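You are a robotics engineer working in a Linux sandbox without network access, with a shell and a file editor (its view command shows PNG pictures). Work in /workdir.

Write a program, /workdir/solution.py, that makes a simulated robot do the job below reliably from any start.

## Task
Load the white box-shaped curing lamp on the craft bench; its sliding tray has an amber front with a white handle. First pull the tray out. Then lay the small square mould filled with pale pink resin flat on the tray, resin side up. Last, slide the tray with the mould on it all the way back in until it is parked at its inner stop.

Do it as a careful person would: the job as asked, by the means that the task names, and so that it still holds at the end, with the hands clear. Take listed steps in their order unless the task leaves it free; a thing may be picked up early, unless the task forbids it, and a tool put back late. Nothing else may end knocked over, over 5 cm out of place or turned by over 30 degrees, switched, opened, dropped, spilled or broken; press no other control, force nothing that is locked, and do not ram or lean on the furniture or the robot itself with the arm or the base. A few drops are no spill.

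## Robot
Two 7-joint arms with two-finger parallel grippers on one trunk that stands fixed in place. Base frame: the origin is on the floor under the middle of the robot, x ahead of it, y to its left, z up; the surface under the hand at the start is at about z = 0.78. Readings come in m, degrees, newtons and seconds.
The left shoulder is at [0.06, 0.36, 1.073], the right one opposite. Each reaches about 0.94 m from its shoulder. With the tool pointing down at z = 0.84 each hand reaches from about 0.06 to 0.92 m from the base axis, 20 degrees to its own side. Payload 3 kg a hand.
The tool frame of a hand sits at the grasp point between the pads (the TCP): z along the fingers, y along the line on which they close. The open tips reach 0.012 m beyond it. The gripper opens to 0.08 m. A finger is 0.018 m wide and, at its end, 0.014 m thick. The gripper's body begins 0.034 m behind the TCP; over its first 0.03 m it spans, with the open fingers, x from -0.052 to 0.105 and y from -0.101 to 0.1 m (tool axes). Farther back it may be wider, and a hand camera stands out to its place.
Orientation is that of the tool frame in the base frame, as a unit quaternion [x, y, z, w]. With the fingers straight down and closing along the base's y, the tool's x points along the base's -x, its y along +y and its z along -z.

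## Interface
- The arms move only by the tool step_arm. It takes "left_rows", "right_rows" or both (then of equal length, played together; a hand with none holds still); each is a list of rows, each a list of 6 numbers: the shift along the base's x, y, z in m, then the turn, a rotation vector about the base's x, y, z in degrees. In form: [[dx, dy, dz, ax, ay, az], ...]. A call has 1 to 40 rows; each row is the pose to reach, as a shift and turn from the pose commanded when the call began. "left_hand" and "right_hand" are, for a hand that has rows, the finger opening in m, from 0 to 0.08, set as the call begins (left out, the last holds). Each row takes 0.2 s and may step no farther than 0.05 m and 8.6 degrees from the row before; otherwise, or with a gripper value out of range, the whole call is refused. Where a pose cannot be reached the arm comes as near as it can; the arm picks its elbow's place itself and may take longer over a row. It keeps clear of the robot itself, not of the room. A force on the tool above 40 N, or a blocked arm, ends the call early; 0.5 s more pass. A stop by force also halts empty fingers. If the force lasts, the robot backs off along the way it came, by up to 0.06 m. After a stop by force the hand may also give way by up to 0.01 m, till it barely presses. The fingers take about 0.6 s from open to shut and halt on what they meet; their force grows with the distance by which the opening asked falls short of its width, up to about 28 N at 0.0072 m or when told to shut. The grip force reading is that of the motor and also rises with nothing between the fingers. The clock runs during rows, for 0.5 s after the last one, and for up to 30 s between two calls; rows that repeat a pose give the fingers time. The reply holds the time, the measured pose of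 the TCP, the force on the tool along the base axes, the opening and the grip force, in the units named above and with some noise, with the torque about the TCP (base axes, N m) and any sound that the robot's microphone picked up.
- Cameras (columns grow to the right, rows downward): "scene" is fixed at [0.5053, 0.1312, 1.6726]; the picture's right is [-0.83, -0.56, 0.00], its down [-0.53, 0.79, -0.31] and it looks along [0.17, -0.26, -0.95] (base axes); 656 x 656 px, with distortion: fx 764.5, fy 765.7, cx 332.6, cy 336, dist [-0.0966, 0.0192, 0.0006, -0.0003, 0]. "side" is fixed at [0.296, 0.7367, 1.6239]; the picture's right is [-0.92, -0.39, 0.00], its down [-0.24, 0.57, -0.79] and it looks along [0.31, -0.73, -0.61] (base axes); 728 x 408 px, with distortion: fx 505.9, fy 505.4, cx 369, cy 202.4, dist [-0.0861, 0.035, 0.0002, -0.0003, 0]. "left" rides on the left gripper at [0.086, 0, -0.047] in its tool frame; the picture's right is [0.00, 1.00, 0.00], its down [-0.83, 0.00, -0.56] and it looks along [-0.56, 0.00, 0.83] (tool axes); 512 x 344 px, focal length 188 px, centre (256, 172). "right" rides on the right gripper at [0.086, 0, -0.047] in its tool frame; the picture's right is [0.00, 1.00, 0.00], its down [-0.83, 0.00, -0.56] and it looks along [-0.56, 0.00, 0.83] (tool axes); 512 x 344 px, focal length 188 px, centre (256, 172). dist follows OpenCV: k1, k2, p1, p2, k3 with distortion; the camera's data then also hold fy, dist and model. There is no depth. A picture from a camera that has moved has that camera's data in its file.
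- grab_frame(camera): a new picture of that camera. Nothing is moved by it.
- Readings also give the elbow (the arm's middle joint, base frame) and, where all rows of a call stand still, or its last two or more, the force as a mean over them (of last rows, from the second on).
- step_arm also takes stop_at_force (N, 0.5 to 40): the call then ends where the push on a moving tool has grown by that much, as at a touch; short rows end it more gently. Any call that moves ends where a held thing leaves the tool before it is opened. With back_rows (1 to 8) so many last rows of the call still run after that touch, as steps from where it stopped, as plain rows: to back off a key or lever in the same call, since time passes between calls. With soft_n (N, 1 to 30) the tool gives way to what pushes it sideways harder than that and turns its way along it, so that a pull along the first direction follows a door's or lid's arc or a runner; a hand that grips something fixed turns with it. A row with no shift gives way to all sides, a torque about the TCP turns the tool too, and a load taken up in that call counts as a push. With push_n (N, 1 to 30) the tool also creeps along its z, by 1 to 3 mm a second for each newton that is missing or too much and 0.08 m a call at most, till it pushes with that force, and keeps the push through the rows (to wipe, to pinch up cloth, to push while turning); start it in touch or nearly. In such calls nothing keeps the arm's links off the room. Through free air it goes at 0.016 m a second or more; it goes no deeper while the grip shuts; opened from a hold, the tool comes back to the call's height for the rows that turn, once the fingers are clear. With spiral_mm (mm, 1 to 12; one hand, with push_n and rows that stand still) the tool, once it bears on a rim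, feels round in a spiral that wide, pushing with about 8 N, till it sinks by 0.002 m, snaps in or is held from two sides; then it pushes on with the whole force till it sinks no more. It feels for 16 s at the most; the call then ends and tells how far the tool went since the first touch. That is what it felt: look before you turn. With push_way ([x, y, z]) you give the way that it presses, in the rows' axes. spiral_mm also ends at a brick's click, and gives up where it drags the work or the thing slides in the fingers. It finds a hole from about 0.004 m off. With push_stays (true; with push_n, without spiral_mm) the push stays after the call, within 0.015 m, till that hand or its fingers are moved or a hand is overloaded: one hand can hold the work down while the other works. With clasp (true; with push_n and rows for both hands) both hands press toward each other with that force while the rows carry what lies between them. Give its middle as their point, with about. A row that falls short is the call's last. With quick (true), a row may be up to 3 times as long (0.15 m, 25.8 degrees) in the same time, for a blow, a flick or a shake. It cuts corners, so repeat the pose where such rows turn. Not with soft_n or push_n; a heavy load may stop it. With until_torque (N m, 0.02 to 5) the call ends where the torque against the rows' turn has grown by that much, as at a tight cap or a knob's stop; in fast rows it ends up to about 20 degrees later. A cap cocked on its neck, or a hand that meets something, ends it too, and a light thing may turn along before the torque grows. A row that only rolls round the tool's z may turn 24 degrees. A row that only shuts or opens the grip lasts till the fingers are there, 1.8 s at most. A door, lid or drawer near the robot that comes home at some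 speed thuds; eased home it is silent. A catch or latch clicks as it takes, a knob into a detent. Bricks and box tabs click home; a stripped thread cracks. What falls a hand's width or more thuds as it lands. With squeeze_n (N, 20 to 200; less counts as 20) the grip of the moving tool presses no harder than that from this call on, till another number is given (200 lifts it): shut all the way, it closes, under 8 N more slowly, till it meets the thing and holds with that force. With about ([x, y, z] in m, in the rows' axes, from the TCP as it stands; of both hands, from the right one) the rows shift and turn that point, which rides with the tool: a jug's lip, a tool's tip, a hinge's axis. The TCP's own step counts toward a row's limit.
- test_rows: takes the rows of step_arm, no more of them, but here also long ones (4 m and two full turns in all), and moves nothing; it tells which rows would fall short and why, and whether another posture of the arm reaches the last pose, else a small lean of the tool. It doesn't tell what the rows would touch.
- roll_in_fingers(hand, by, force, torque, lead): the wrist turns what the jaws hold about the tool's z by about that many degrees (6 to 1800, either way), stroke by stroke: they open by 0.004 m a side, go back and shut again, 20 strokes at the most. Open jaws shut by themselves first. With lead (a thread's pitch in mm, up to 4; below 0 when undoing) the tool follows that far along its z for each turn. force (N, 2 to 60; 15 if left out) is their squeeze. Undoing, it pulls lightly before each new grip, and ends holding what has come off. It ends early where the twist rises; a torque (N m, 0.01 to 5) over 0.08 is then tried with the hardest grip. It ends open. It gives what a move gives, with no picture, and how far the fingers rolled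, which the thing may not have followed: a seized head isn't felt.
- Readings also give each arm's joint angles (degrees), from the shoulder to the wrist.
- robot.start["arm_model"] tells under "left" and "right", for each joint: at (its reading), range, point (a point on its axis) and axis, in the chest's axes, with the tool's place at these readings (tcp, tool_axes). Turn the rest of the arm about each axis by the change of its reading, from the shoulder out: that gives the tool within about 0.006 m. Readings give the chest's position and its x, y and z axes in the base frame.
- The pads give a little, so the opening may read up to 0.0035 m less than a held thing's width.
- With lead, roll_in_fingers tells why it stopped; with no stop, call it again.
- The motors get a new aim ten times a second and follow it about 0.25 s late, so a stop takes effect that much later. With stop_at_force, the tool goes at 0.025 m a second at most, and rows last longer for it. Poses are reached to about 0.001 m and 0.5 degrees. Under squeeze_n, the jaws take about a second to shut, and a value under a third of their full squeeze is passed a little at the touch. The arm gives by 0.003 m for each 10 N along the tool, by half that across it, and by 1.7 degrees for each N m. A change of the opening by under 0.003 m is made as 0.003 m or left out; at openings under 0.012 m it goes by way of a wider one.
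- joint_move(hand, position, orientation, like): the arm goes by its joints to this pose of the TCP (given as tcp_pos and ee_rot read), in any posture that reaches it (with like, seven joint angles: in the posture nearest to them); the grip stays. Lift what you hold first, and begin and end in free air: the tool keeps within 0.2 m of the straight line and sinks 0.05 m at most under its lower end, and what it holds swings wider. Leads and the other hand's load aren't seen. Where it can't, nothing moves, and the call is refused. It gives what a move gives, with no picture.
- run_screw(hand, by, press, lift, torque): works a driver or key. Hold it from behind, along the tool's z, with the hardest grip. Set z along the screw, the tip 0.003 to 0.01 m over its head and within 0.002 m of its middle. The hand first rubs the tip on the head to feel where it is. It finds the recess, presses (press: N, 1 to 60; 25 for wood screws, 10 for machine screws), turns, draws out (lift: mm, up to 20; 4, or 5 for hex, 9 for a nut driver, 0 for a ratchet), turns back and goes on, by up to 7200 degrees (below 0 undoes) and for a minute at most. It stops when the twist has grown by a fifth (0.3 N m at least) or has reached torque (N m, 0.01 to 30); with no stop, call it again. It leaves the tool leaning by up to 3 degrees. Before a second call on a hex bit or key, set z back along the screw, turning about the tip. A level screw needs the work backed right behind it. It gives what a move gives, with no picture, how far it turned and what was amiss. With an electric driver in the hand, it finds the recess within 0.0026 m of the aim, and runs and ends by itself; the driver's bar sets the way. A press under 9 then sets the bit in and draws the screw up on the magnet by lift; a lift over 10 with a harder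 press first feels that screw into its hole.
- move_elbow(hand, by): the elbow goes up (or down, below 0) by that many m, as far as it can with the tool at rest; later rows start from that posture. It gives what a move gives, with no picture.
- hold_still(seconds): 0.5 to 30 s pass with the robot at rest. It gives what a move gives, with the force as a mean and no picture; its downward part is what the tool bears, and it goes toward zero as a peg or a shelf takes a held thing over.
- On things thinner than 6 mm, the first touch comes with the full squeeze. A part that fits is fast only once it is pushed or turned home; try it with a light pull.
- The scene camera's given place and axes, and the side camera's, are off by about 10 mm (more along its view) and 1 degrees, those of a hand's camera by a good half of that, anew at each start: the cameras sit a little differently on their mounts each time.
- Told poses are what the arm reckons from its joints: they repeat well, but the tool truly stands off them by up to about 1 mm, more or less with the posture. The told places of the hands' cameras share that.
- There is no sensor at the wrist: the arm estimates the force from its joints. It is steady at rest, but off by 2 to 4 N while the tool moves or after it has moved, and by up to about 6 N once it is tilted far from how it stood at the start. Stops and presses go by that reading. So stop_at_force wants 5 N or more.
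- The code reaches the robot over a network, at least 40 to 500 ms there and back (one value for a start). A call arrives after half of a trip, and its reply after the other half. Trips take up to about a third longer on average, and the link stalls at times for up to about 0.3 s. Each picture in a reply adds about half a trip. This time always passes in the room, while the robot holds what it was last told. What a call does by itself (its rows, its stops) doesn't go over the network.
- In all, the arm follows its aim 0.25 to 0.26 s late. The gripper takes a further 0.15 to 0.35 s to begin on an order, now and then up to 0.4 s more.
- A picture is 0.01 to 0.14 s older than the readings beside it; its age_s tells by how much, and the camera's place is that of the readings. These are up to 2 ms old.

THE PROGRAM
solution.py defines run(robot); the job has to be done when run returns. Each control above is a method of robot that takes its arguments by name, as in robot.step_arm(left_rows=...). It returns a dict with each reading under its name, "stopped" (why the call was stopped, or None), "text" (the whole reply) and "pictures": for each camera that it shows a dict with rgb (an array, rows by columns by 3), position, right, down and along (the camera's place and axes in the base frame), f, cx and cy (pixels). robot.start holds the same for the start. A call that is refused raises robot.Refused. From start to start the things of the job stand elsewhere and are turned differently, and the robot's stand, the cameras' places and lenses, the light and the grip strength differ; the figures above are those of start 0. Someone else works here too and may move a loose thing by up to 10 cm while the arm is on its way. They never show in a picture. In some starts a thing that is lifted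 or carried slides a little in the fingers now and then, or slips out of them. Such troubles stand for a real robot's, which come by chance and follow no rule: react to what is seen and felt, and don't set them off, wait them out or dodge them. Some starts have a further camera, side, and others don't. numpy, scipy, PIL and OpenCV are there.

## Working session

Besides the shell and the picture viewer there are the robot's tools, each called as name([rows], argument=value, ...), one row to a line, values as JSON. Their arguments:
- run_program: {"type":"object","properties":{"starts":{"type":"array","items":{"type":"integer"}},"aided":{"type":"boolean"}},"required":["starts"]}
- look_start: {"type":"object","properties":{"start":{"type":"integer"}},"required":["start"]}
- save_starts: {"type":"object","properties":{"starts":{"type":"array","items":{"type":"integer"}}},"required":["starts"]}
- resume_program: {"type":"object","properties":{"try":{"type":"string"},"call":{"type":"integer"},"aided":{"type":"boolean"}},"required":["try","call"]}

Start 0 reads:
clock: 0.0
left_tcp_pos: [0.5386, 0.1577, 1.07]
left_ee_rot: [0.0, 1.0, 0.0, 0.001]
left_force: [0.0, 0.0, 0.0]
left_torque: [0.0, 0.0, 0.0]
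left_finger_gap: 0.0799
left_finger_force: 0.0
left_joint angles: [18.2, -4.7, 4.6, 124.2, 0.4, 60.4, 22.7]
left_elbow: [0.1111, 0.336, 1.3951]
right_tcp_pos: [0.5335, -0.3153, 1.0045]
right_ee_rot: [0.0, 1.0, 0.0, 0.0]
right_force: [0.0, 0.0, 0.0]
right_torque: [0.0, 0.0, 0.0]
right_finger_gap: 0.0799
right_finger_force: 0.0
right_joint angles: [2.2, -7.4, 3.1, 137.6, 0.5, 49.7, 5.0]
right_elbow: [0.101, -0.3541, 1.3969]
chest position: [-0.0003, -0.0, 1.0728]
chest axes: [[1.0, 0.0, 0.0], [0.0, 1.0, 0.0], [0.0, 0.0, 1.0]]
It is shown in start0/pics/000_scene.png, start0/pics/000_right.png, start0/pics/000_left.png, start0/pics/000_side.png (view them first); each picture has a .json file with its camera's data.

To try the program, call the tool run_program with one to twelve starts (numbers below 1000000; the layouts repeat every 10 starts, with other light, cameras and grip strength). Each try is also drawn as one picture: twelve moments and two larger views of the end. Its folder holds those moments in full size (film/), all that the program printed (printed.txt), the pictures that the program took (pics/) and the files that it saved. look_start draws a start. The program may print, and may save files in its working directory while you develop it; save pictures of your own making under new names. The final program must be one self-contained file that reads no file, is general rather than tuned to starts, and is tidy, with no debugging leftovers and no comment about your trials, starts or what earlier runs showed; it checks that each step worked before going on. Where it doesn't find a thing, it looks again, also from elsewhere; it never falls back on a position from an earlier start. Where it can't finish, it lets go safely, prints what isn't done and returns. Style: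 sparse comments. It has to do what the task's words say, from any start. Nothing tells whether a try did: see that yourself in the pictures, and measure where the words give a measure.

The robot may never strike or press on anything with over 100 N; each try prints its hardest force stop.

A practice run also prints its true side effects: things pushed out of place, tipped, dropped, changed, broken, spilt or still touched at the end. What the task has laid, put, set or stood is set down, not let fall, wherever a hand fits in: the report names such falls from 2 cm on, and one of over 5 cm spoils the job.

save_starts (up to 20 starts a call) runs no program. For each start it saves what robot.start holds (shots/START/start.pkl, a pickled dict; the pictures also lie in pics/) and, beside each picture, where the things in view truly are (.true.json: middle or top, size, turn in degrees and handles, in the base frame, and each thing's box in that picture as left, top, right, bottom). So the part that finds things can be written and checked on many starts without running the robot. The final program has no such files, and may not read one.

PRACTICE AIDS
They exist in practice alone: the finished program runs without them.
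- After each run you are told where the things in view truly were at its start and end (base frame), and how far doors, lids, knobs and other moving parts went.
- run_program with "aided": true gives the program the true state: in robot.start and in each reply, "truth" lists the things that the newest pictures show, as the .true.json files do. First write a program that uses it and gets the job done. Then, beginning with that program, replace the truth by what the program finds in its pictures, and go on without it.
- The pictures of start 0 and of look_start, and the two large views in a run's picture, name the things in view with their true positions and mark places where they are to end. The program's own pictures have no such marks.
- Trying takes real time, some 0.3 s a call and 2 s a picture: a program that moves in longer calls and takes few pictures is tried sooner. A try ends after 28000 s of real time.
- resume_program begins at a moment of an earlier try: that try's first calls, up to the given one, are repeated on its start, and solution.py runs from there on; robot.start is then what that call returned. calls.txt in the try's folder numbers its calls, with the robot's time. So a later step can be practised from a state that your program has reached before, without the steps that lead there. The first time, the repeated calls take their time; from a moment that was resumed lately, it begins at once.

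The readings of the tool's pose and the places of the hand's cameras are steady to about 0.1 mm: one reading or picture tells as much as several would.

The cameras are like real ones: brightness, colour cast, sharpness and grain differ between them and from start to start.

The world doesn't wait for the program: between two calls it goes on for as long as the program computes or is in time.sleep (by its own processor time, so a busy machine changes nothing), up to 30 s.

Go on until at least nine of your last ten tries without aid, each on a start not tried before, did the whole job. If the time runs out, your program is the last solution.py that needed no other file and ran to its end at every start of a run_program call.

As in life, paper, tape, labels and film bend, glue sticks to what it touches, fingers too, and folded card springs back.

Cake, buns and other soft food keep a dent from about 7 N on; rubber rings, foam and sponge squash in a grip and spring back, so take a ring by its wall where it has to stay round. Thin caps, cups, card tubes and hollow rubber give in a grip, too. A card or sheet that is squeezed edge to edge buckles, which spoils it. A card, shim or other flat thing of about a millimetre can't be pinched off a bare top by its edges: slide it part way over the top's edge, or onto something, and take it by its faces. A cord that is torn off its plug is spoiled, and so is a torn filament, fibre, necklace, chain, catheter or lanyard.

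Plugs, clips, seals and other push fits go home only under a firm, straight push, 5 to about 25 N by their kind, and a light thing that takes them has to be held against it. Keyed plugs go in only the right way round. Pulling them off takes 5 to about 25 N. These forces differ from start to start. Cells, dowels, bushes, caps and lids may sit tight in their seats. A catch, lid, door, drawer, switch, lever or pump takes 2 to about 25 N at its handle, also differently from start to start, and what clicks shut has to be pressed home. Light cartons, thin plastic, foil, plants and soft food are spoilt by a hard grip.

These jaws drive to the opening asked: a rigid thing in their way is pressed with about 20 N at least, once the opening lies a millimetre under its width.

```bash
cd /workdir; ls -laR . | head -50; cat start0/pics/*.json; nproc; python3 -c "import cv2, scipy, numpy; print(cv2.__version__, scipy.__version__, numpy.__version__)"
```

```text
.:
total 16
drwxr-xr-x  4 agent agent 4096 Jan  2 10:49 .
drwxr-xr-x 22 root  root  4096 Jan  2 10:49 ..
drwxr-xr-x  2 agent agent 4096 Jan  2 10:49 pics
drwxr-xr-x  3 agent agent 4096 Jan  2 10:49 start0

./pics:
total 8
drwxr-xr-x 2 agent agent 4096 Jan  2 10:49 .
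drwxr-xr-x 4 agent agent 4096 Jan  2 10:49 ..

./start0:
total 12
drwxr-xr-x 3 agent agent 4096 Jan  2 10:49 .
drwxr-xr-x 4 agent agent 4096 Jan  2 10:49 ..
drwxr-xr-x 2 agent agent 4096 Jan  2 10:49 pics

./start0/pics:
total 1568
drwxr-xr-x 2 agent agent   4096 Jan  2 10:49 .
drwxr-xr-x 3 agent agent   4096 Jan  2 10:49 ..
-rw-r--r-- 1 agent agent    193 Jan  1  1970 000_left.json
-rw-r--r-- 1 agent agent 238254 Jan  1  1970 000_left.png
-rw-r--r-- 1 agent agent    196 Jan  1  1970 000_right.json
-rw-r--r-- 1 agent agent 259032 Jan  1  1970 000_right.png
-rw-r--r-- 1 agent agent    278 Jan  1  1970 000_scene.json
-rw-r--r-- 1 agent agent 669320 Jan  1  1970 000_scene.png
-rw-r--r-- 1 agent agent    275 Jan  1  1970 000_side.json
-rw-r--r-- 1 agent agent 403847 Jan  1  1970 000_side.png
{"position": [0.4523, 0.1577, 1.117], "right": [0.0001, 1.0, -0.0002], "down": [0.8262, -0.0, 0.5634], "along": [0.5634, -0.0002, -0.8262], "f": 188.2, "cx": 256.0, "cy": 172.0, "age_s": 0.038}{"position": [0.4466, -0.3155, 1.0522], "right": [0.001, 1.0, -0.0007], "down": [0.8269, -0.0005, 0.5623], "along": [0.5623, -0.0012, -0.8269], "f": 188.2, "cx": 256.0, "cy": 172.0, "age_s": 0.03}{"position": [0.5053, 0.1312, 1.6726], "right": [-0.8315, -0.5556, 0.0], "down": [-0.5277, 0.7897, -0.3129], "along": [0.1738, -0.2602, -0.9498], "f": 764.5, "cx": 332.6, "cy": 336.0, "fy": 765.7, "dist": [-0.0966, 0.0192, 0.0006, -0.0003, 0], "model": "radial", "age_s": 0.029}{"position": [0.296, 0.7367, 1.6239], "right": [-0.9215, -0.3884, 0.0], "down": [-0.2382, 0.5652, -0.7898], "along": [0.3067, -0.7278, -0.6133], "f": 505.9, "cx": 369.0, "cy": 202.4, "fy": 505.4, "dist": [-0.0861, 0.035, 0.0002, -0.0003, 0], "model": "radial", "age_s": 0.02}2
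4.12.0 1.16.1 2.3.5
```

View /workdir/start0/pics/000_scene.png

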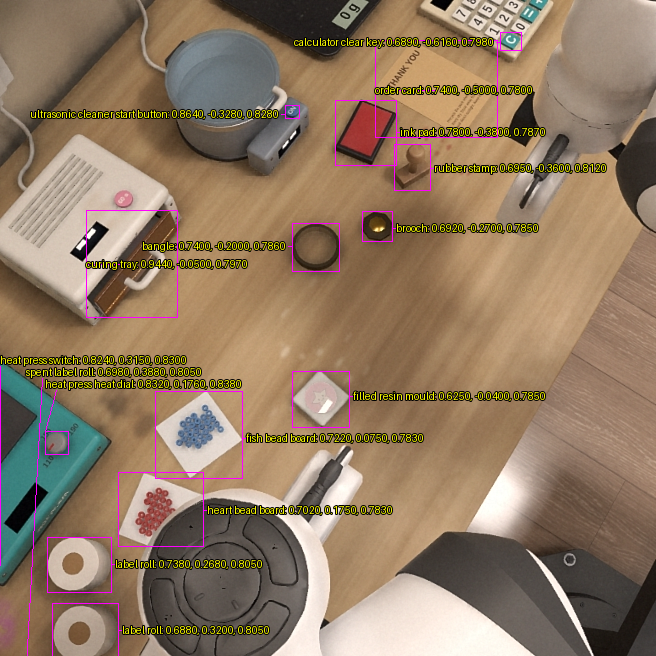

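View /workdir/start0/pics/000_right.png

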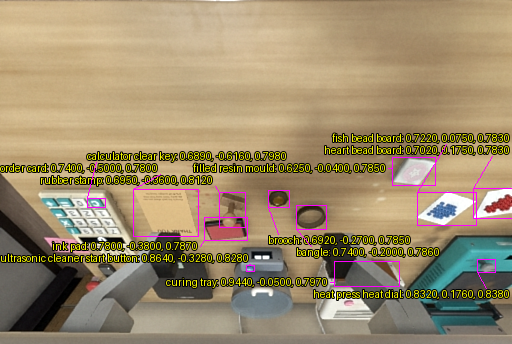

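View /workdir/start0/pics/000_left.png

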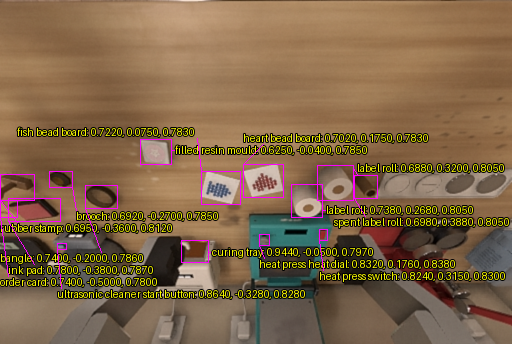

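View /workdir/start0/pics/000_side.png

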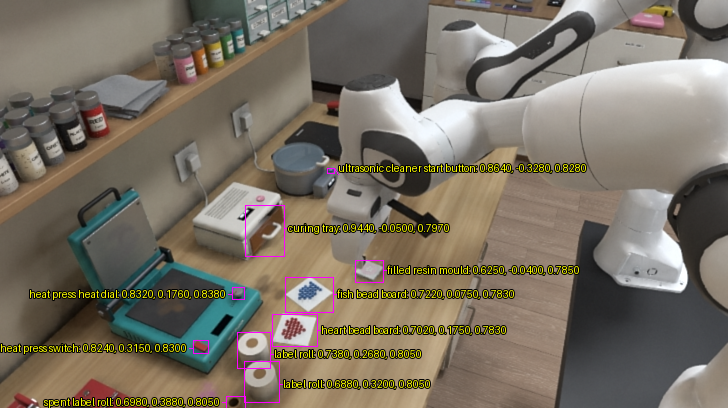

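save_starts(starts=[0,1,2,3,4,5,6,7,8,9,10,11,12,13,14,15,16,17,18,19])

```text
shots/0: start.pkl, pics/000_scene.true.json, pics/000_right.true.json, pics/000_left.true.json, pics/000_side.true.json
shots/1: start.pkl, pics/000_scene.true.json, pics/000_right.true.json, pics/000_left.true.json, pics/000_side.true.json
shots/2: start.pkl, pics/000_scene.true.json, pics/000_right.true.json, pics/000_left.true.json, pics/000_side.true.json
shots/3: start.pkl, pics/000_scene.true.json, pics/000_right.true.json, pics/000_left.true.json, pics/000_side.true.json
shots/4: start.pkl, pics/000_scene.true.json, pics/000_right.true.json, pics/000_left.true.json, pics/000_side.true.json
shots/5: start.pkl, pics/000_scene.true.json, pics/000_right.true.json, pics/000_left.true.json, pics/000_side.true.json
shots/6: start.pkl, pics/000_scene.true.json, pics/000_right.true.json, pics/000_left.true.json, pics/000_side.true.json
shots/7: start.pkl, pics/000_scene.true.json, pics/000_right.true.json, pics/000_left.true.json, pics/000_side.true.json
shots/8: start.pkl, pics/000_scene.true.json, pics/000_right.true.json, pics/000_left.true.json, pics/000_side.true.json
shots/9: start.pkl, pics/000_scene.true.json, pics/000_right.true.json, pics/000_left.true.json, pics/000_side.true.json
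shots/10: start.pkl, pics/000_scene.true.json, pics/000_right.true.json, pics/000_left.true.json, pics/000_side.true.json
shots/11: start.pkl, pics/000_scene.true.json, pics/000_right.true.json, pics/000_left.true.json, pics/000_side.true.json
shots/12: start.pkl, pics/000_scene.true.json, pics/000_right.true.json, pics/000_left.true.json, pics/000_side.true.json
shots/13: start.pkl, pics/000_scene.true.json, pics/000_right.true.json, pics/000_left.true.json, pics/000_side.true.json
shots/14: start.pkl, pics/000_scene.true.json, pics/000_right.true.json, pics/000_left.true.json, pics/000_side.true.json
shots/15: start.pkl, pics/000_scene.true.json, pics/000_right.true.json, pics/000_left.true.json, pics/000_side.true.json
shots/16: start.pkl, pics/000_scene.true.json, pics/000_right.true.json, pics/000_left.true.json, pics/000_side.true.json
shots/17: start.pkl, pics/000_scene.true.json, pics/000_right.true.json, pics/000_left.true.json, pics/000_side.true.json
shots/18: start.pkl, pics/000_scene.true.json, pics/000_right.true.json, pics/000_left.true.json, pics/000_side.true.json
shots/19: start.pkl, pics/000_scene.true.json, pics/000_right.true.json, pics/000_left.true.json, pics/000_side.true.json
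```

```bash
cd /workdir; ls shots/0 shots/0/pics; cat shots/0/pics/000_scene.true.json; python3 -c "
import pickle
s=pickle.load(open('shots/0/start.pkl','rb'))
for k,v in s.items():
    if k!='pictures': print(k, repr(v)[:3000])
for k,v in s['pictures'].items(): print(k, {a:(b.shape if a=='rgb' else b) for a,b in v.items()})
"
```

```text
shots/0:
pics
start.pkl

shots/0/pics:
000_left.json
000_left.png
000_left.true.json
000_right.json
000_right.png
000_right.true.json
000_scene.json
000_scene.png
000_scene.true.json
000_side.json
000_side.png
000_side.true.json
{"time_s": 0.0, "things": [{"name": "curing tray", "centre": [0.944, -0.05, 0.797], "handles": [[0.881, -0.05, 0.81]], "moves": "slides", "axis": [-1.0, 0.0, 0.0], "now": 0.0, "shut_open": [0.0, 0.115], "box": [86, 210, 177, 317]}, {"name": "filled resin mould", "centre": [0.625, -0.04, 0.785], "size": [0.05, 0.05, 0.011], "yaw": -98.0, "tilt": 0, "foot_top_z": [0.78, 0.791], "box": [292, 371, 349, 427]}, {"name": "rubber stamp", "centre": [0.695, -0.36, 0.812], "size": [0.045, 0.025, 0.064], "yaw": -112.0, "tilt": 0, "foot_top_z": [0.78, 0.844], "box": [394, 144, 430, 190]}, {"name": "brooch", "centre": [0.692, -0.27, 0.785], "size": [0.04, 0.04, 0.01], "yaw": -90.0, "tilt": 0, "foot_top_z": [0.78, 0.79], "box": [362, 211, 392, 241]}, {"name": "bangle", "centre": [0.74, -0.2, 0.786], "size": [0.06, 0.06, 0.012], "yaw": -90.0, "tilt": 0, "foot_top_z": [0.78, 0.792], "box": [292, 223, 339, 271]}, {"name": "heart bead board", "centre": [0.702, 0.175, 0.783], "size": [0.075, 0.075, 0.005], "yaw": -76.0, "tilt": 0, "foot_top_z": [0.78, 0.785], "box": [118, 472, 203, 546]}, {"name": "ink pad", "centre": [0.78, -0.38, 0.787], "size": [0.085, 0.055, 0.014], "yaw": -81.0, "tilt": 0, "foot_top_z": [0.78, 0.794], "box":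 [335, 100, 396, 165]}, {"name": "label roll", "centre": [0.688, 0.32, 0.805], "size": [0.056, 0.056, 0.05], "yaw": -90.0, "tilt": 0, "foot_top_z": [0.78, 0.83], "box": [52, 603, 118, 662]}, {"name": "label roll", "centre": [0.738, 0.268, 0.805], "size": [0.056, 0.056, 0.05], "yaw": -90.0, "tilt": 0, "foot_top_z": [0.78, 0.83], "box": [47, 537, 111, 592]}, {"name": "fish bead board", "centre": [0.722, 0.075, 0.783], "size": [0.075, 0.075, 0.005], "yaw": -109.0, "tilt": 0, "foot_top_z": [0.78, 0.785], "box": [155, 391, 242, 478]}, {"name": "order card", "centre": [0.74, -0.5, 0.78], "size": [0.1, 0.14, 0.001], "yaw": -90.0, "tilt": 0, "foot_top_z": [0.78, 0.781], "box": [375, 40, 497, 137]}, {"name": "heat press heat dial", "centre": [0.832, 0.176, 0.838], "handles": [[0.832, 0.176, 0.842]], "moves": "turns", "axis": [0.0, 0.0, -1.0], "pivot": [0.832, 0.176, 0.825], "now": 0.0, "shut_open": [0.0, 180.0], "box": [45, 431, 68, 454]}, {"name": "ultrasonic cleaner start button", "centre": [0.864, -0.328, 0.828], "handles": [[0.864, -0.328, 0.83]], "moves": "slides", "axis": [0.0, 0.0, -1.0], "now": -0.0, "shut_open": [0.0, 0.002], "box": [285, 105, 299, 118]}, {"name": "spent label roll", "centre": [0.698, 0.388, 0.805], "size": [0.024, 0.024, 0.05], "yaw": -90.0, "tilt": 0, "foot_top_z": [0.78, 0.83], "box": [26, 666, 59, 675]}, {"name": "calculator clear key", "centre": [0.689, -0.616, 0.798], "handles": [[0.689, -0.616, 0.801]], "moves": "slides", "axis": [0.0, 0.0, -1.0], "now": -0.0, "shut_open": [0.0, 0.002], "box": [500, 32, 521, 50]}, {"name": "heat press switch", "centre": [0.824, 0.315, 0.83], "handles": [[0.832, 0.315, 0.835]], "moves": "turns", "axis": [0.0, 1.0, 0.0], "pivot": [0.825, 0.315, 0.825], "now": -0.0, "shut_open": [0.0, 20.0], "box": [-7, 550, 0, 565]}]}stopped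 None
text 'clock: 0.0\nleft_tcp_pos: [0.5386, 0.1577, 1.07]\nleft_ee_rot: [0.0, 1.0, 0.0, 0.001]\nleft_force: [0.0, 0.0, 0.0]\nleft_torque: [0.0, 0.0, 0.0]\nleft_finger_gap: 0.0799\nleft_finger_force: 0.0\nleft_joint angles: [18.2, -4.7, 4.6, 124.2, 0.4, 60.4, 22.7]\nleft_elbow: [0.1111, 0.336, 1.3951]\nright_tcp_pos: [0.5335, -0.3153, 1.0045]\nright_ee_rot: [0.0, 1.0, 0.0, 0.0]\nright_force: [0.0, 0.0, 0.0]\nright_torque: [0.0, 0.0, 0.0]\nright_finger_gap: 0.0799\nright_finger_force: 0.0\nright_joint angles: [2.2, -7.4, 3.1, 137.6, 0.5, 49.7, 5.0]\nright_elbow: [0.101, -0.3541, 1.3969]\nchest position: [-0.0003, -0.0, 1.0728]\nchest axes: [[1.0, 0.0, 0.0], [0.0, 1.0, 0.0], [0.0, 0.0, 1.0]]'
clock 0.0
left_tcp_pos [0.5386, 0.1577, 1.07]
left_ee_rot [0.0, 1.0, 0.0, 0.001]
left_force [0.0, 0.0, 0.0]
left_torque [0.0, 0.0, 0.0]
left_finger_gap 0.0799
left_finger_force 0.0
left_joint angles [18.2, -4.7, 4.6, 124.2, 0.4, 60.4, 22.7]
left_elbow [0.1111, 0.336, 1.3951]
right_tcp_pos [0.5335, -0.3153, 1.0045]
right_ee_rot [0.0, 1.0, 0.0, 0.0]
right_force [0.0, 0.0, 0.0]
right_torque [0.0, 0.0, 0.0]
right_finger_gap 0.0799
right_finger_force 0.0
right_joint angles [2.2, -7.4, 3.1, 137.6, 0.5, 49.7, 5.0]
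right_elbow [0.101, -0.3541, 1.3969]
chest position [-0.0003, -0.0, 1.0728]
chest axes [[1.0, 0.0, 0.0], [0.0, 1.0, 0.0], [0.0, 0.0, 1.0]]
arm_model {'left': {'at': [18.25, -4.67, 4.59, 124.22, 0.41, 60.38, 22.65], 'range': [[-164.0, 164.0], [-99.0, 99.0], [-164.0, 164.0], [6.0, 174.0], [-164.0, 164.0], [-33.0, 179.0], [-209.0, 119.0]], 'point': [[0.06, 0.36, 0.0], [0.06, 0.36, 0.0], [0.0356, 0.368, 0.315], [0.1114, 0.3361, 0.3216], [0.457, 0.1915, 0.2039], [0.457, 0.1915, 0.2039], [0.5384, 0.1577, 0.097]], 'axis': [[0.0, 0.0, -1.0], [0.3131, 0.9497, 0.0], [0.0773, -0.0255, -0.9967], [0.3878, 0.9217, 0.0065], [-0.8029, 0.3344, 0.4935], [0.3846, 0.9231, 0.0003], [-0.001, 0.0001, 1.0]], 'slides': [False, False, False, False, False, False, False], 'tcp': [0.5385, 0.1577, -0.003], 'tool_axes': [[-1.0, -0.0006, -0.001], [-0.0006, 1.0, -0.0001], [0.001, -0.0001, -1.0]]}, 'right': {'at': [2.23, -7.36, 3.14, 137.63, 0.49, 49.73, 5.04], 'range': [[-164.0, 164.0], [-99.0, 99.0], [-164.0, 164.0], [6.0, 174.0], [-164.0, 164.0], [-33.0, 179.0], [-209.0, 119.0]], 'point': [[0.06, -0.36, 0.0], [0.06, -0.36, 0.0], [0.0195, -0.3616, 0.3134], [0.101, -0.3539, 0.324], [0.4459, -0.3229, 0.1386], [0.4459, -0.3229, 0.1386], [0.5335, -0.3153, 0.0316]], 'axis': [[0.0, 0.0, 1.0], [-0.0389, 0.9992, 0.0], [-0.128, -0.005, 0.9918], [-0.0931, 0.9956, -0.007], [0.76, 0.0665, -0.6465], [-0.0876, 0.9962, -0.0005], [-0.0001, -0.0005, -1.0]], 'slides': [False, False, False, False, False, False, False], 'tcp': [0.5335, -0.3153, -0.0684], 'tool_axes': [[-1.0, 0.0002, 0.0001], [0.0002, 1.0, -0.0005], [-0.0001, -0.0005, -1.0]]}}
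scene {'position': array([0.5053, 0.1312, 1.6726]), 'right': array([-0.8315, -0.5556,  0.    ]), 'down': array([-0.5277,  0.7897, -0.3129]), 'along': array([ 0.1738, -0.2602, -0.9498]), 'f': 764.5, 'cx': 332.6, 'cy': 336.0, 'fy': 765.7, 'dist': array([-0.0966,  0.0192,  0.0006, -0.0003,  0.    ]), 'model': 'radial', 'age_s': 0.029, 'rgb': (656, 656, 3)}
right {'position': array([ 0.4466, -0.3155,  1.0522]), 'right': array([ 1.e-03,  1.e+00, -7.e-04]), 'down': array([ 8.269e-01, -5.000e-04,  5.623e-01]), 'along': array([ 0.5623, -0.0012, -0.8269]), 'f': 188.2, 'cx': 256.0, 'cy': 172.0, 'age_s': 0.03, 'rgb': (344, 512, 3)}
left {'position': array([0.4523, 0.1577, 1.117 ]), 'right': array([ 1.e-04,  1.e+00, -2.e-04]), 'down': array([ 0.8262, -0.    ,  0.5634]), 'along': array([ 5.634e-01, -2.000e-04, -8.262e-01]), 'f': 188.2, 'cx': 256.0, 'cy': 172.0, 'age_s': 0.038, 'rgb': (344, 512, 3)}
side {'position': array([0.296 , 0.7367, 1.6239]), 'right': array([-0.9215, -0.3884,  0.    ]), 'down': array([-0.2382,  0.5652, -0.7898]), 'along': array([ 0.3067, -0.7278, -0.6133]), 'f': 505.9, 'cx': 369.0, 'cy': 202.4, 'fy': 505.4, 'dist': array([-0.0861,  0.035 ,  0.0002, -0.0003,  0.    ]), 'model': 'radial', 'age_s': 0.02, 'rgb': (408, 728, 3)}
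```

```bash
cd /workdir; python3 -c "
import pickle, json, numpy as np
from PIL import Image
np.set_printoptions(precision=3,suppress=True)
ims=[]
for i in range(20):
    s=pickle.load(open(f'shots/{i}/start.pkl','rb'))
    T={}
    for c in s['pictures']:
        for t in json.load(open(f'shots/{i}/pics/000_{c}.true.json'))['things']:
            if t['name'] in('curing tray','filled resin mould'): T.setdefault(t['name'],t); T[t['name']].setdefault('seen',[]).append(c)
    print(i, list(s['pictures']), s['left_tcp_pos'], s['right_tcp_pos'], s['chest position'], s['pictures']['scene']['position'], s['pictures']['scene']['f'], s['pictures']['scene']['rgb'].shape, s['pictures']['left']['f'])
    for k,t in T.items(): print('    ',{a:b for a,b in t.items() if a not in('box','moves','name')})
    ims.append(s['pictures']['scene']['rgb'])
import cv2
def sheet(ims,n,name,w=500):
    ims=[cv2.resize(i,(w,int(w*i.shape[0]/i.shape[1])),interpolation=cv2.INTER_AREA) for i in ims]
    h=max(i.shape[0] for i in ims)
    S=np.zeros((h*((len(ims)+n-1)//n),w*n,3),np.uint8)
    for k,i in enumerate(ims): S[(k//n)*h:(k//n)*h+i.shape[0],(k%n)*w:(k%n+1)*w]=i
    Image.fromarray(S).save(name)
sheet(ims[:6],3,'/tmp/a.png',600); sheet(ims[6:12],3,'/tmp/b.png',600)
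"
```

```text
0 ['scene', 'right', 'left', 'side'] [0.5386, 0.1577, 1.07] [0.5335, -0.3153, 1.0045] [-0.0003, -0.0, 1.0728] [0.505 0.131 1.673] 764.5 (656, 656, 3) 188.2
     {'centre': [0.944, -0.05, 0.797], 'handles': [[0.881, -0.05, 0.81]], 'axis': [-1.0, 0.0, 0.0], 'now': 0.0, 'shut_open': [0.0, 0.115], 'seen': ['scene', 'right', 'left', 'side']}
     {'centre': [0.625, -0.04, 0.785], 'size': [0.05, 0.05, 0.011], 'yaw': -98.0, 'tilt': 0, 'foot_top_z': [0.78, 0.791], 'seen': ['scene', 'right', 'left', 'side']}
1 ['scene', 'right', 'left', 'side'] [0.5156, 0.1651, 1.0245] [0.5618, -0.3095, 0.9802] [-0.0, -0.0001, 1.0731] [0.716 0.111 1.71 ] 796.1 (656, 656, 3) 188.2
     {'centre': [0.894, -0.1, 0.797], 'handles': [[0.831, -0.1, 0.81]], 'axis': [-1.0, 0.0, 0.0], 'now': 0.0, 'shut_open': [0.0, 0.115], 'seen': ['scene', 'right', 'left', 'side']}
     {'centre': [0.574, -0.22, 0.785], 'size': [0.05, 0.05, 0.011], 'yaw': -136.0, 'tilt': 0, 'foot_top_z': [0.78, 0.791], 'seen': ['scene', 'right', 'left', 'side']}
2 ['scene', 'right', 'left', 'side'] [0.518, 0.2484, 1.0683] [0.6535, -0.2381, 1.0749] [0.0, -0.0, 1.0731] [0.397 0.02  2.05 ] 805.1 (656, 656, 3) 188.2
     {'centre': [0.894, 0.0, 0.797], 'handles': [[0.831, 0.0, 0.81]], 'axis': [-1.0, 0.0, 0.0], 'now': 0.0, 'shut_open': [0.0, 0.115], 'seen': ['scene', 'right', 'left', 'side']}
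     {'centre': [0.58, -0.082, 0.785], 'size': [0.05, 0.05, 0.011], 'yaw': -47.0, 'tilt': 0, 'foot_top_z': [0.78, 0.791], 'seen': ['scene', 'right', 'left', 'side']}
3 ['scene', 'right', 'left', 'side'] [0.5693, 0.1587, 1.0028] [0.5371, -0.3336, 1.0495] [-0.0, 0.0, 1.0732] [ 0.366 -0.065  1.747] 599.0 (656, 656, 3) 188.2
     {'centre': [0.894, -0.05, 0.797], 'handles': [[0.831, -0.05, 0.81]], 'axis': [-1.0, 0.0, 0.0], 'now': 0.0, 'shut_open': [0.0, 0.115], 'seen': ['scene', 'right', 'left', 'side']}
     {'centre': [0.46, -0.019, 0.785], 'size': [0.05, 0.05, 0.011], 'yaw': 148.0, 'tilt': 0, 'foot_top_z': [0.78, 0.791], 'seen': ['scene', 'right', 'left', 'side']}
4 ['scene', 'right', 'left', 'side'] [0.4996, 0.1822, 1.0687] [0.502, -0.34, 0.9857] [-0.0001, -0.0, 1.073] [0.753 0.017 1.754] 619.1 (656, 656, 3) 188.2
     {'centre': [0.894, -0.05, 0.797], 'handles': [[0.831, -0.05, 0.81]], 'axis': [-1.0, 0.0, 0.0], 'now': 0.0, 'shut_open': [0.0, 0.115], 'seen': ['scene', 'right', 'left', 'side']}
     {'centre': [0.463, -0.143, 0.785], 'size': [0.05, 0.05, 0.011], 'yaw': -78.0, 'tilt': 0, 'foot_top_z': [0.78, 0.791], 'seen': ['scene', 'right', 'left', 'side']}
5 ['scene', 'right', 'left', 'side'] [0.6216, 0.2638, 1.0582] [0.5656, -0.2579, 0.9695] [0.0001, 0.0, 1.073] [0.534 0.053 1.718] 744.6 (656, 656, 3) 188.2
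     {'centre': [0.894, -0.05, 0.797], 'handles': [[0.831, -0.05, 0.81]], 'axis': [-1.0, 0.0, 0.0], 'now': 0.0, 'shut_open': [0.0, 0.115], 'seen': ['scene', 'right', 'left', 'side']}
     {'centre': [0.605, -0.101, 0.785], 'size': [0.05, 0.05, 0.011], 'yaw': 58.0, 'tilt': 0, 'foot_top_z': [0.78, 0.791], 'seen': ['scene', 'right', 'left', 'side']}
6 ['scene', 'right', 'left', 'side'] [0.5222, 0.1365, 0.9884] [0.5141, -0.3928, 1.048] [-0.0001, -0.0002, 1.0729] [ 0.61  -0.08   1.726] 734.5 (656, 656, 3) 188.2
     {'centre': [0.894, -0.1, 0.797], 'handles': [[0.831, -0.1, 0.81]], 'axis': [-1.0, 0.0, 0.0], 'now': 0.0, 'shut_open': [0.0, 0.115], 'seen': ['scene', 'right', 'left', 'side']}
     {'centre': [0.565, -0.213, 0.785], 'size': [0.05, 0.05, 0.011], 'yaw': 93.0, 'tilt': 0, 'foot_top_z': [0.78, 0.791], 'seen': ['scene', 'right', 'left', 'side']}
7 ['scene', 'right', 'left', 'side'] [0.5433, 0.1686, 1.0215] [0.4791, -0.3036, 1.0213] [0.0, -0.0001, 1.0729] [ 0.256 -0.064  1.715] 591.1 (656, 656, 3) 188.2
     {'centre': [0.894, -0.1, 0.797], 'handles': [[0.831, -0.1, 0.81]], 'axis': [-1.0, 0.0, 0.0], 'now': 0.0, 'shut_open': [0.0, 0.115], 'seen': ['scene', 'right', 'left', 'side']}
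     {'centre': [0.465, -0.121, 0.785], 'size': [0.05, 0.05, 0.011], 'yaw': -124.0, 'tilt': 0, 'foot_top_z': [0.78, 0.791], 'seen': ['scene', 'right', 'left', 'side']}
8 ['scene', 'right', 'left', 'side'] [0.5254, 0.1273, 1.0484] [0.5062, -0.2881, 1.0691] [-0.0001, 0.0, 1.0733] [ 0.765 -0.006  1.747] 642.3 (656, 656, 3) 188.2
     {'centre': [0.944, -0.05, 0.797], 'handles': [[0.881, -0.05, 0.81]], 'axis': [-1.0, 0.0, 0.0], 'now': 0.0, 'shut_open': [0.0, 0.115], 'seen': ['scene', 'right', 'left', 'side']}
     {'centre': [0.554, -0.043, 0.785], 'size': [0.05, 0.05, 0.011], 'yaw': -21.0, 'tilt': 0, 'foot_top_z': [0.78, 0.791], 'seen': ['scene', 'right', 'left', 'side']}
9 ['scene', 'right', 'left', 'side'] [0.4851, 0.2312, 1.0117] [0.5055, -0.2503, 1.0391] [-0.0002, 0.0001, 1.0729] [0.514 0.285 1.676] 630.2 (656, 656, 3) 188.2
     {'centre': [0.894, 0.0, 0.797], 'handles': [[0.831, 0.0, 0.81]], 'axis': [-1.0, 0.0, 0.0], 'now': 0.0, 'shut_open': [0.0, 0.115], 'seen': ['scene', 'right', 'left', 'side']}
     {'centre': [0.545, -0.102, 0.785], 'size': [0.05, 0.05, 0.011], 'yaw': 113.0, 'tilt': 0, 'foot_top_z': [0.78, 0.791], 'seen': ['scene', 'right', 'left', 'side']}
10 ['scene', 'right', 'left', 'side'] [0.6256, 0.1997, 1.0516] [0.5599, -0.3001, 0.9981] [-0.0001, 0.0, 1.0729] [ 0.676 -0.171  1.72 ] 677.7 (656, 656, 3) 188.2
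     {'centre': [0.944, -0.05, 0.797], 'handles': [[0.881, -0.05, 0.81]], 'axis': [-1.0, 0.0, 0.0], 'now': 0.0, 'shut_open': [0.0, 0.115], 'seen': ['scene', 'right', 'left', 'side']}
     {'centre': [0.625, -0.04, 0.785], 'size': [0.05, 0.05, 0.011], 'yaw': -98.0, 'tilt': 0, 'foot_top_z': [0.78, 0.791], 'seen': ['scene', 'right', 'left', 'side']}
11 ['scene', 'right', 'left', 'side'] [0.4801, 0.069, 0.9811] [0.5572, -0.3983, 1.0738] [0.0, -0.0, 1.0729] [0.701 0.237 1.997] 805.1 (656, 656, 3) 188.2
     {'centre': [0.894, -0.1, 0.797], 'handles': [[0.831, -0.1, 0.81]], 'axis': [-1.0, 0.0, 0.0], 'now': 0.0, 'shut_open': [0.0, 0.115], 'seen': ['scene', 'right', 'left', 'side']}
     {'centre': [0.574, -0.22, 0.785], 'size': [0.05, 0.05, 0.011], 'yaw': -136.0, 'tilt': 0, 'foot_top_z': [0.78, 0.791], 'seen': ['scene', 'right', 'left', 'side']}
12 ['scene', 'right', 'left', 'side'] [0.5234, 0.1937, 0.984] [0.6008, -0.3224, 0.9873] [-0.0001, 0.0, 1.0731] [ 0.711 -0.13   1.716] 805.1 (656, 656, 3) 188.2
     {'centre': [0.894, 0.0, 0.797], 'handles': [[0.831, 0.0, 0.81]], 'axis': [-1.0, 0.0, 0.0], 'now': 0.0, 'shut_open': [0.0, 0.115], 'seen': ['scene', 'right', 'left', 'side']}
     {'centre': [0.58, -0.082, 0.785], 'size': [0.05, 0.05, 0.011], 'yaw': -47.0, 'tilt': 0, 'foot_top_z': [0.78, 0.791], 'seen': ['scene', 'right', 'left', 'side']}
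13 ['scene', 'right', 'left', 'side'] [0.5121, 0.1918, 1.0033] [0.5889, -0.3308, 1.0624] [0.0001, 0.0001, 1.0729] [0.596 0.203 1.734] 573.7 (656, 656, 3) 188.2
     {'centre': [0.894, -0.05, 0.797], 'handles': [[0.831, -0.05, 0.81]], 'axis': [-1.0, 0.0, 0.0], 'now': 0.0, 'shut_open': [0.0, 0.115], 'seen': ['scene', 'right', 'left', 'side']}
     {'centre': [0.46, -0.019, 0.785], 'size': [0.05, 0.05, 0.011], 'yaw': 148.0, 'tilt': 0, 'foot_top_z': [0.78, 0.791], 'seen': ['scene', 'right', 'left', 'side']}
14 ['scene', 'right', 'left', 'side'] [0.6376, 0.1368, 1.0107] [0.6162, -0.2759, 0.9903] [0.0002, 0.0001, 1.0729] [ 0.505 -0.116  1.771] 719.0 (656, 656, 3) 188.2
     {'centre': [0.894, -0.05, 0.797], 'handles': [[0.831, -0.05, 0.81]], 'axis': [-1.0, 0.0, 0.0], 'now': 0.0, 'shut_open': [0.0, 0.115], 'seen': ['scene', 'right', 'left', 'side']}
     {'centre': [0.463, -0.143, 0.785], 'size': [0.05, 0.05, 0.011], 'yaw': -78.0, 'tilt': 0, 'foot_top_z': [0.78, 0.791], 'seen': ['scene', 'right', 'left', 'side']}
15 ['scene', 'right', 'left', 'side'] [0.4878, 0.2086, 1.0093] [0.5583, -0.2957, 1.0195] [-0.0001, 0.0001, 1.073] [ 0.501 -0.214  1.681] 786.9 (656, 656, 3) 188.2
     {'centre': [0.894, -0.05, 0.797], 'handles': [[0.831, -0.05, 0.81]], 'axis': [-1.0, 0.0, 0.0], 'now': 0.0, 'shut_open': [0.0, 0.115], 'seen': ['scene', 'right', 'left', 'side']}
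     {'centre': [0.605, -0.101, 0.785], 'size': [0.05, 0.05, 0.011], 'yaw': 58.0, 'tilt': 0, 'foot_top_z': [0.78, 0.791], 'seen': ['scene', 'right', 'left', 'side']}
16 ['scene', 'right', 'left', 'side'] [0.5361, 0.1583, 1.0519] [0.4992, -0.2847, 1.0266] [-0.0001, 0.0, 1.0729] [0.841 0.091 1.7  ] 805.1 (656, 656, 3) 188.2
     {'centre': [0.894, -0.1, 0.797], 'handles': [[0.831, -0.1, 0.81]], 'axis': [-1.0, 0.0, 0.0], 'now': 0.0, 'shut_open': [0.0, 0.115], 'seen': ['scene', 'right', 'left', 'side']}
     {'centre': [0.565, -0.213, 0.785], 'size': [0.05, 0.05, 0.011], 'yaw': 93.0, 'tilt': 0, 'foot_top_z': [0.78, 0.791], 'seen': ['scene', 'right', 'left', 'side']}
17 ['scene', 'right', 'left', 'side'] [0.504, 0.1027, 0.9691] [0.5471, -0.287, 1.0542] [-0.0, 0.0001, 1.073] [0.507 0.18  1.73 ] 584.1 (656, 656, 3) 188.2
     {'centre': [0.894, -0.1, 0.797], 'handles': [[0.831, -0.1, 0.81]], 'axis': [-1.0, 0.0, 0.0], 'now': 0.0, 'shut_open': [0.0, 0.115], 'seen': ['scene', 'right', 'left', 'side']}
     {'centre': [0.465, -0.121, 0.785], 'size': [0.05, 0.05, 0.011], 'yaw': -124.0, 'tilt': 0, 'foot_top_z': [0.78, 0.791], 'seen': ['scene', 'right', 'left', 'side']}
18 ['scene', 'right', 'left', 'side'] [0.5047, 0.1918, 1.0242] [0.6276, -0.2525, 0.9678] [-0.0, 0.0001, 1.0732] [ 0.455 -0.218  2.082] 805.1 (656, 656, 3) 188.2
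     {'centre': [0.944, -0.05, 0.797], 'handles': [[0.881, -0.05, 0.81]], 'axis': [-1.0, 0.0, 0.0], 'now': 0.0, 'shut_open': [0.0, 0.115], 'seen': ['scene', 'right', 'left', 'side']}
     {'centre': [0.554, -0.043, 0.785], 'size': [0.05, 0.05, 0.011], 'yaw': -21.0, 'tilt': 0, 'foot_top_z': [0.78, 0.791], 'seen': ['scene', 'right', 'left', 'side']}
19 ['scene', 'right', 'left', 'side'] [0.4903, 0.2285, 1.0436] [0.522, -0.2085, 1.0597] [-0.0, 0.0001, 1.0732] [0.852 0.216 1.686] 787.1 (656, 656, 3) 188.2
     {'centre': [0.894, 0.0, 0.797], 'handles': [[0.831, 0.0, 0.81]], 'axis': [-1.0, 0.0, 0.0], 'now': 0.0, 'shut_open': [0.0, 0.115], 'seen': ['scene', 'right', 'left', 'side']}
     {'centre': [0.545, -0.102, 0.785], 'size': [0.05, 0.05, 0.011], 'yaw': 113.0, 'tilt': 0, 'foot_top_z': [0.78, 0.791], 'seen': ['scene', 'right', 'left', 'side']}
```

View /tmp/a.png

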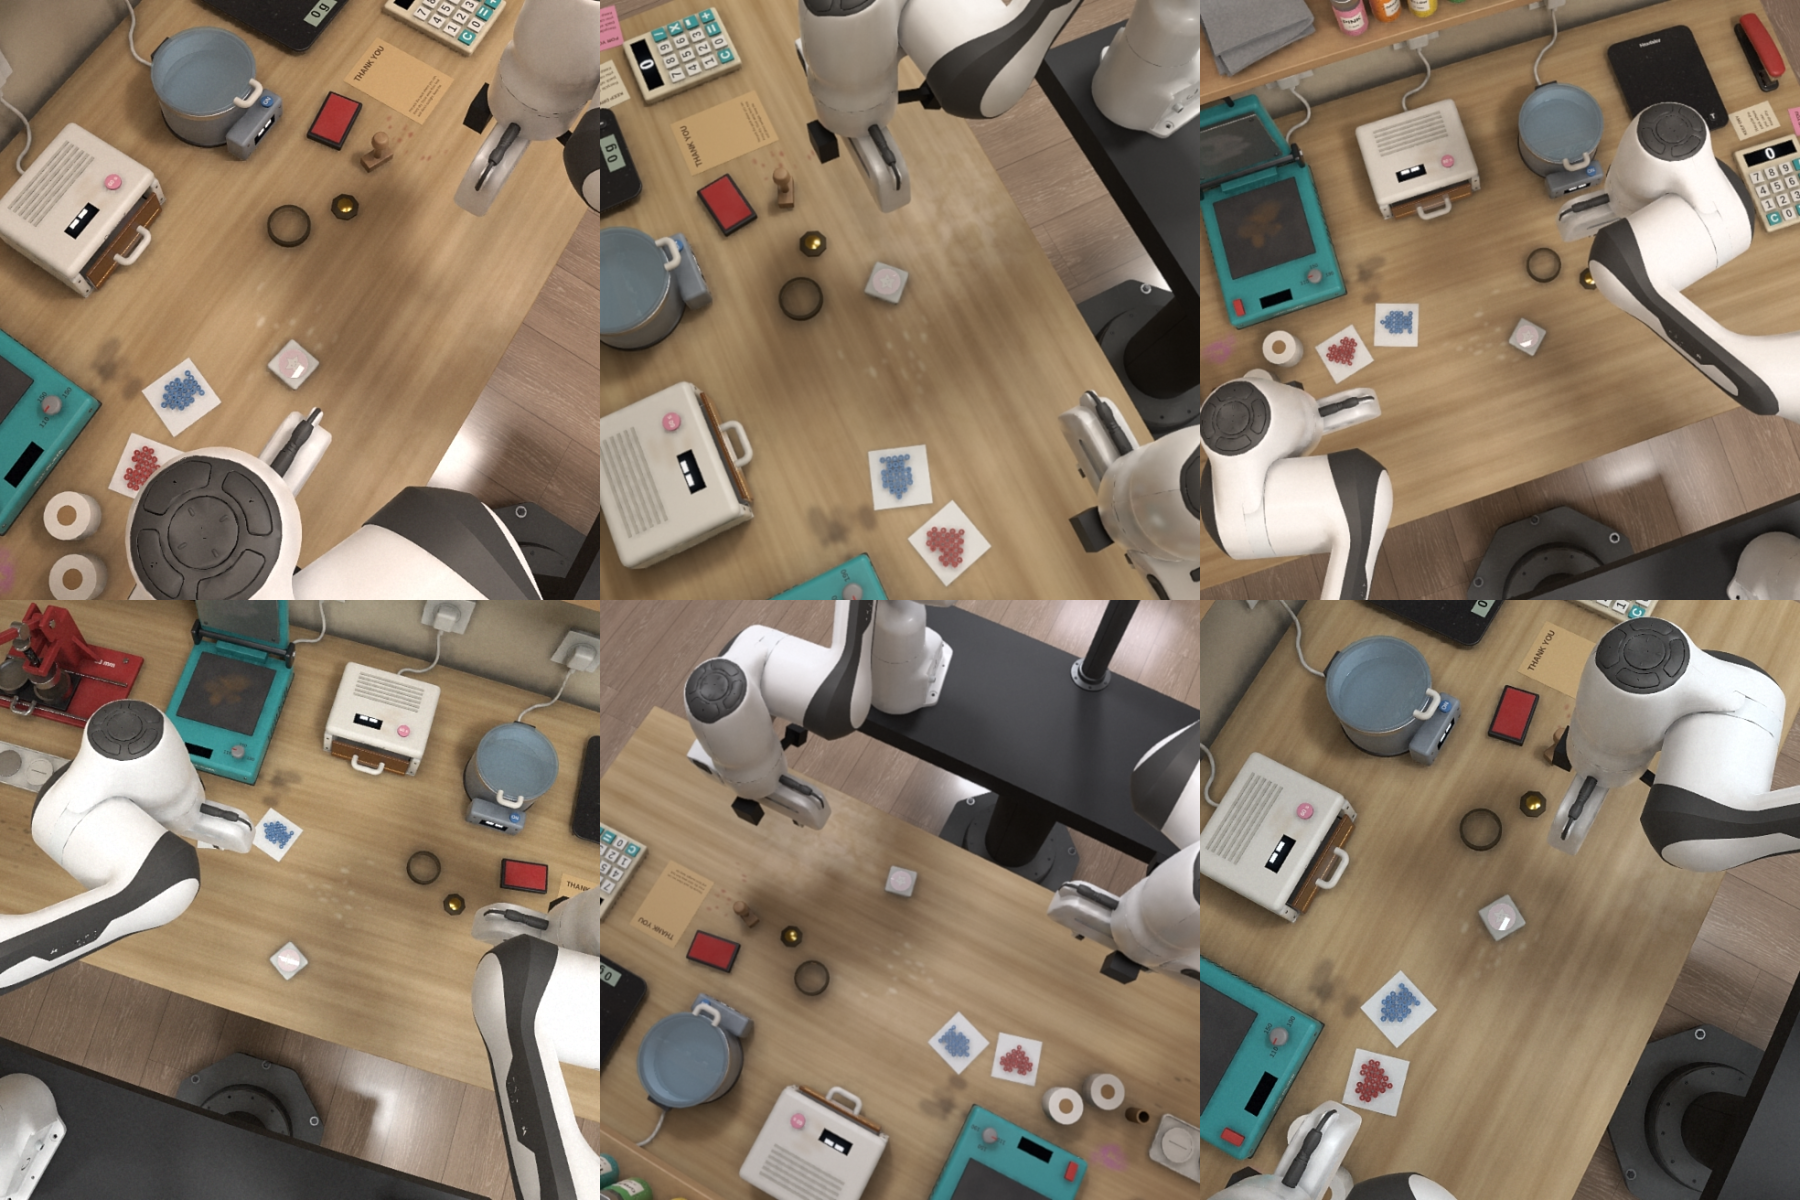

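View /tmp/b.png

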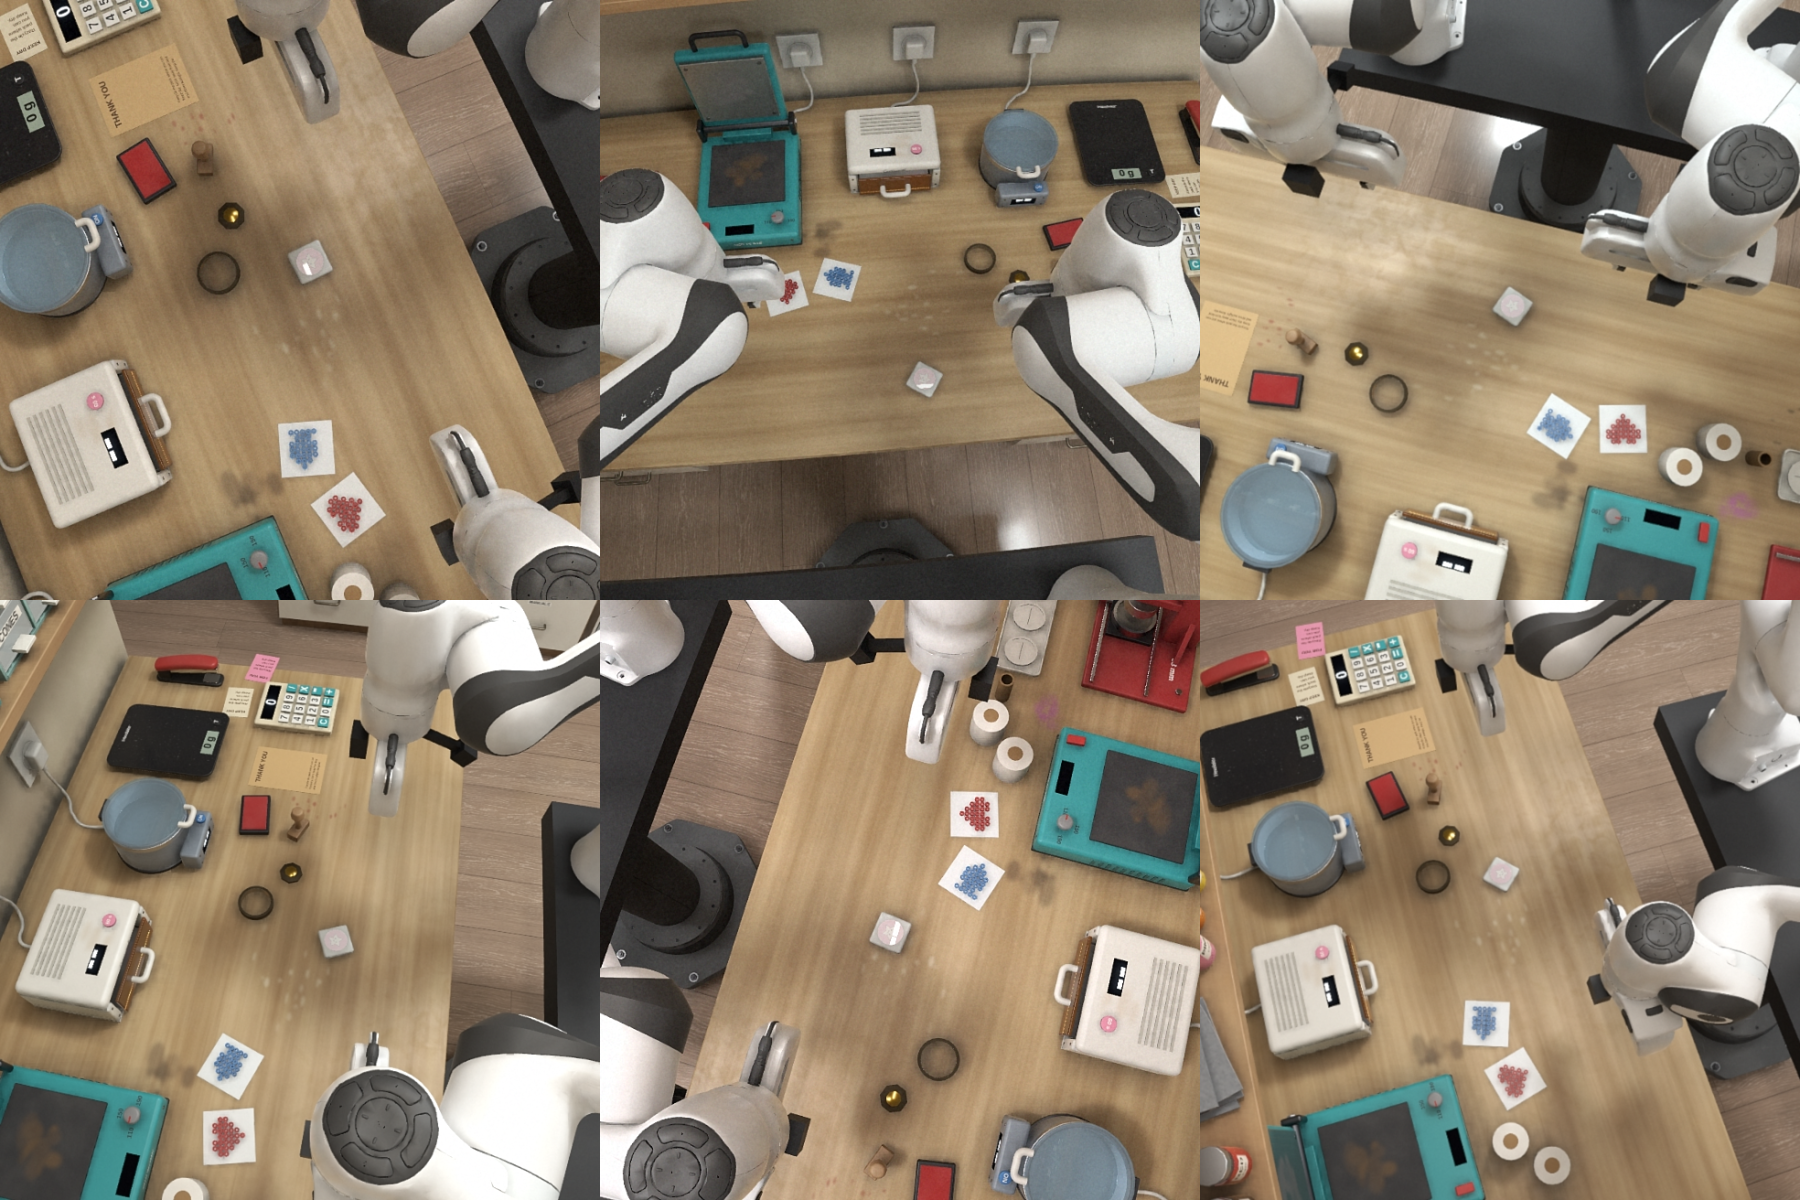

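```bash
cd /workdir; mkdir -p dev; cat > dev/util.py <<'E'
import pickle, json, numpy as np, cv2
from PIL import Image
np.set_printoptions(precision=4,suppress=True,linewidth=160)
def load(i):
    s=pickle.load(open(f'/workdir/shots/{i}/start.pkl','rb'))
    T={}
    for c in s['pictures']:
        for t in json.load(open(f'/workdir/shots/{i}/pics/000_{c}.true.json'))['things']:
            T.setdefault(t['name'],t)
    return s,T
def proj(c,P):
    P=np.asarray(P,float); d=P-np.asarray(c['position'])
    x=d@np.asarray(c['right']);y=d@np.asarray(c['down']);z=d@np.asarray(c['along'])
    x=x/z;y=y/z
    if c.get('dist') is not None:
        k1,k2,p1,p2,k3=c['dist'];r=x*x+y*y;g=1+k1*r+k2*r*r+k3*r**3
        x,y=x*g+2*p1*x*y+p2*(r+2*x*x),y*g+p1*(r+2*y*y)+2*p2*x*y
    return np.stack([c['f']*x+c['cx'],c.get('fy',c['f'])*y+c['cy']],-1)
def sheet(ims,n,name,w=500):
    ims=[cv2.resize(i,(w,int(w*i.shape[0]/i.shape[1])),interpolation=cv2.INTER_AREA if w<i.shape[1] else cv2.INTER_CUBIC) for i in ims]
    h=max(i.shape[0] for i in ims)
    S=np.zeros((h*((len(ims)+n-1)//n),w*n,3),np.uint8)
    for k,i in enumerate(ims): S[(k//n)*h:(k//n)*h+i.shape[0],(k%n)*w:(k%n+1)*w]=i
    Image.fromarray(S).save(name)
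def crop(im,uv,r):
    return cv2.getRectSubPix(im,(2*r,2*r),(float(uv[0]),float(uv[1])))
E
cd dev; python3 -c "
from util import *
a=[];b=[]
for i in [0,2,3,7,9,10,14,15]:
    s,T=load(i);c=s['pictures']['scene']
    a.append(crop(c['rgb'],proj(c,T['curing tray']['handles'][0]),90))
for i in range(20):
    s,T=load(i);c=s['pictures']['scene']
    b.append(crop(c['rgb'],proj(c,T['filled resin mould']['centre']),40))
sheet(a,4,'/tmp/a.png',450);sheet(b,7,'/tmp/b.png',240)
"
```

```text
(no output)
```

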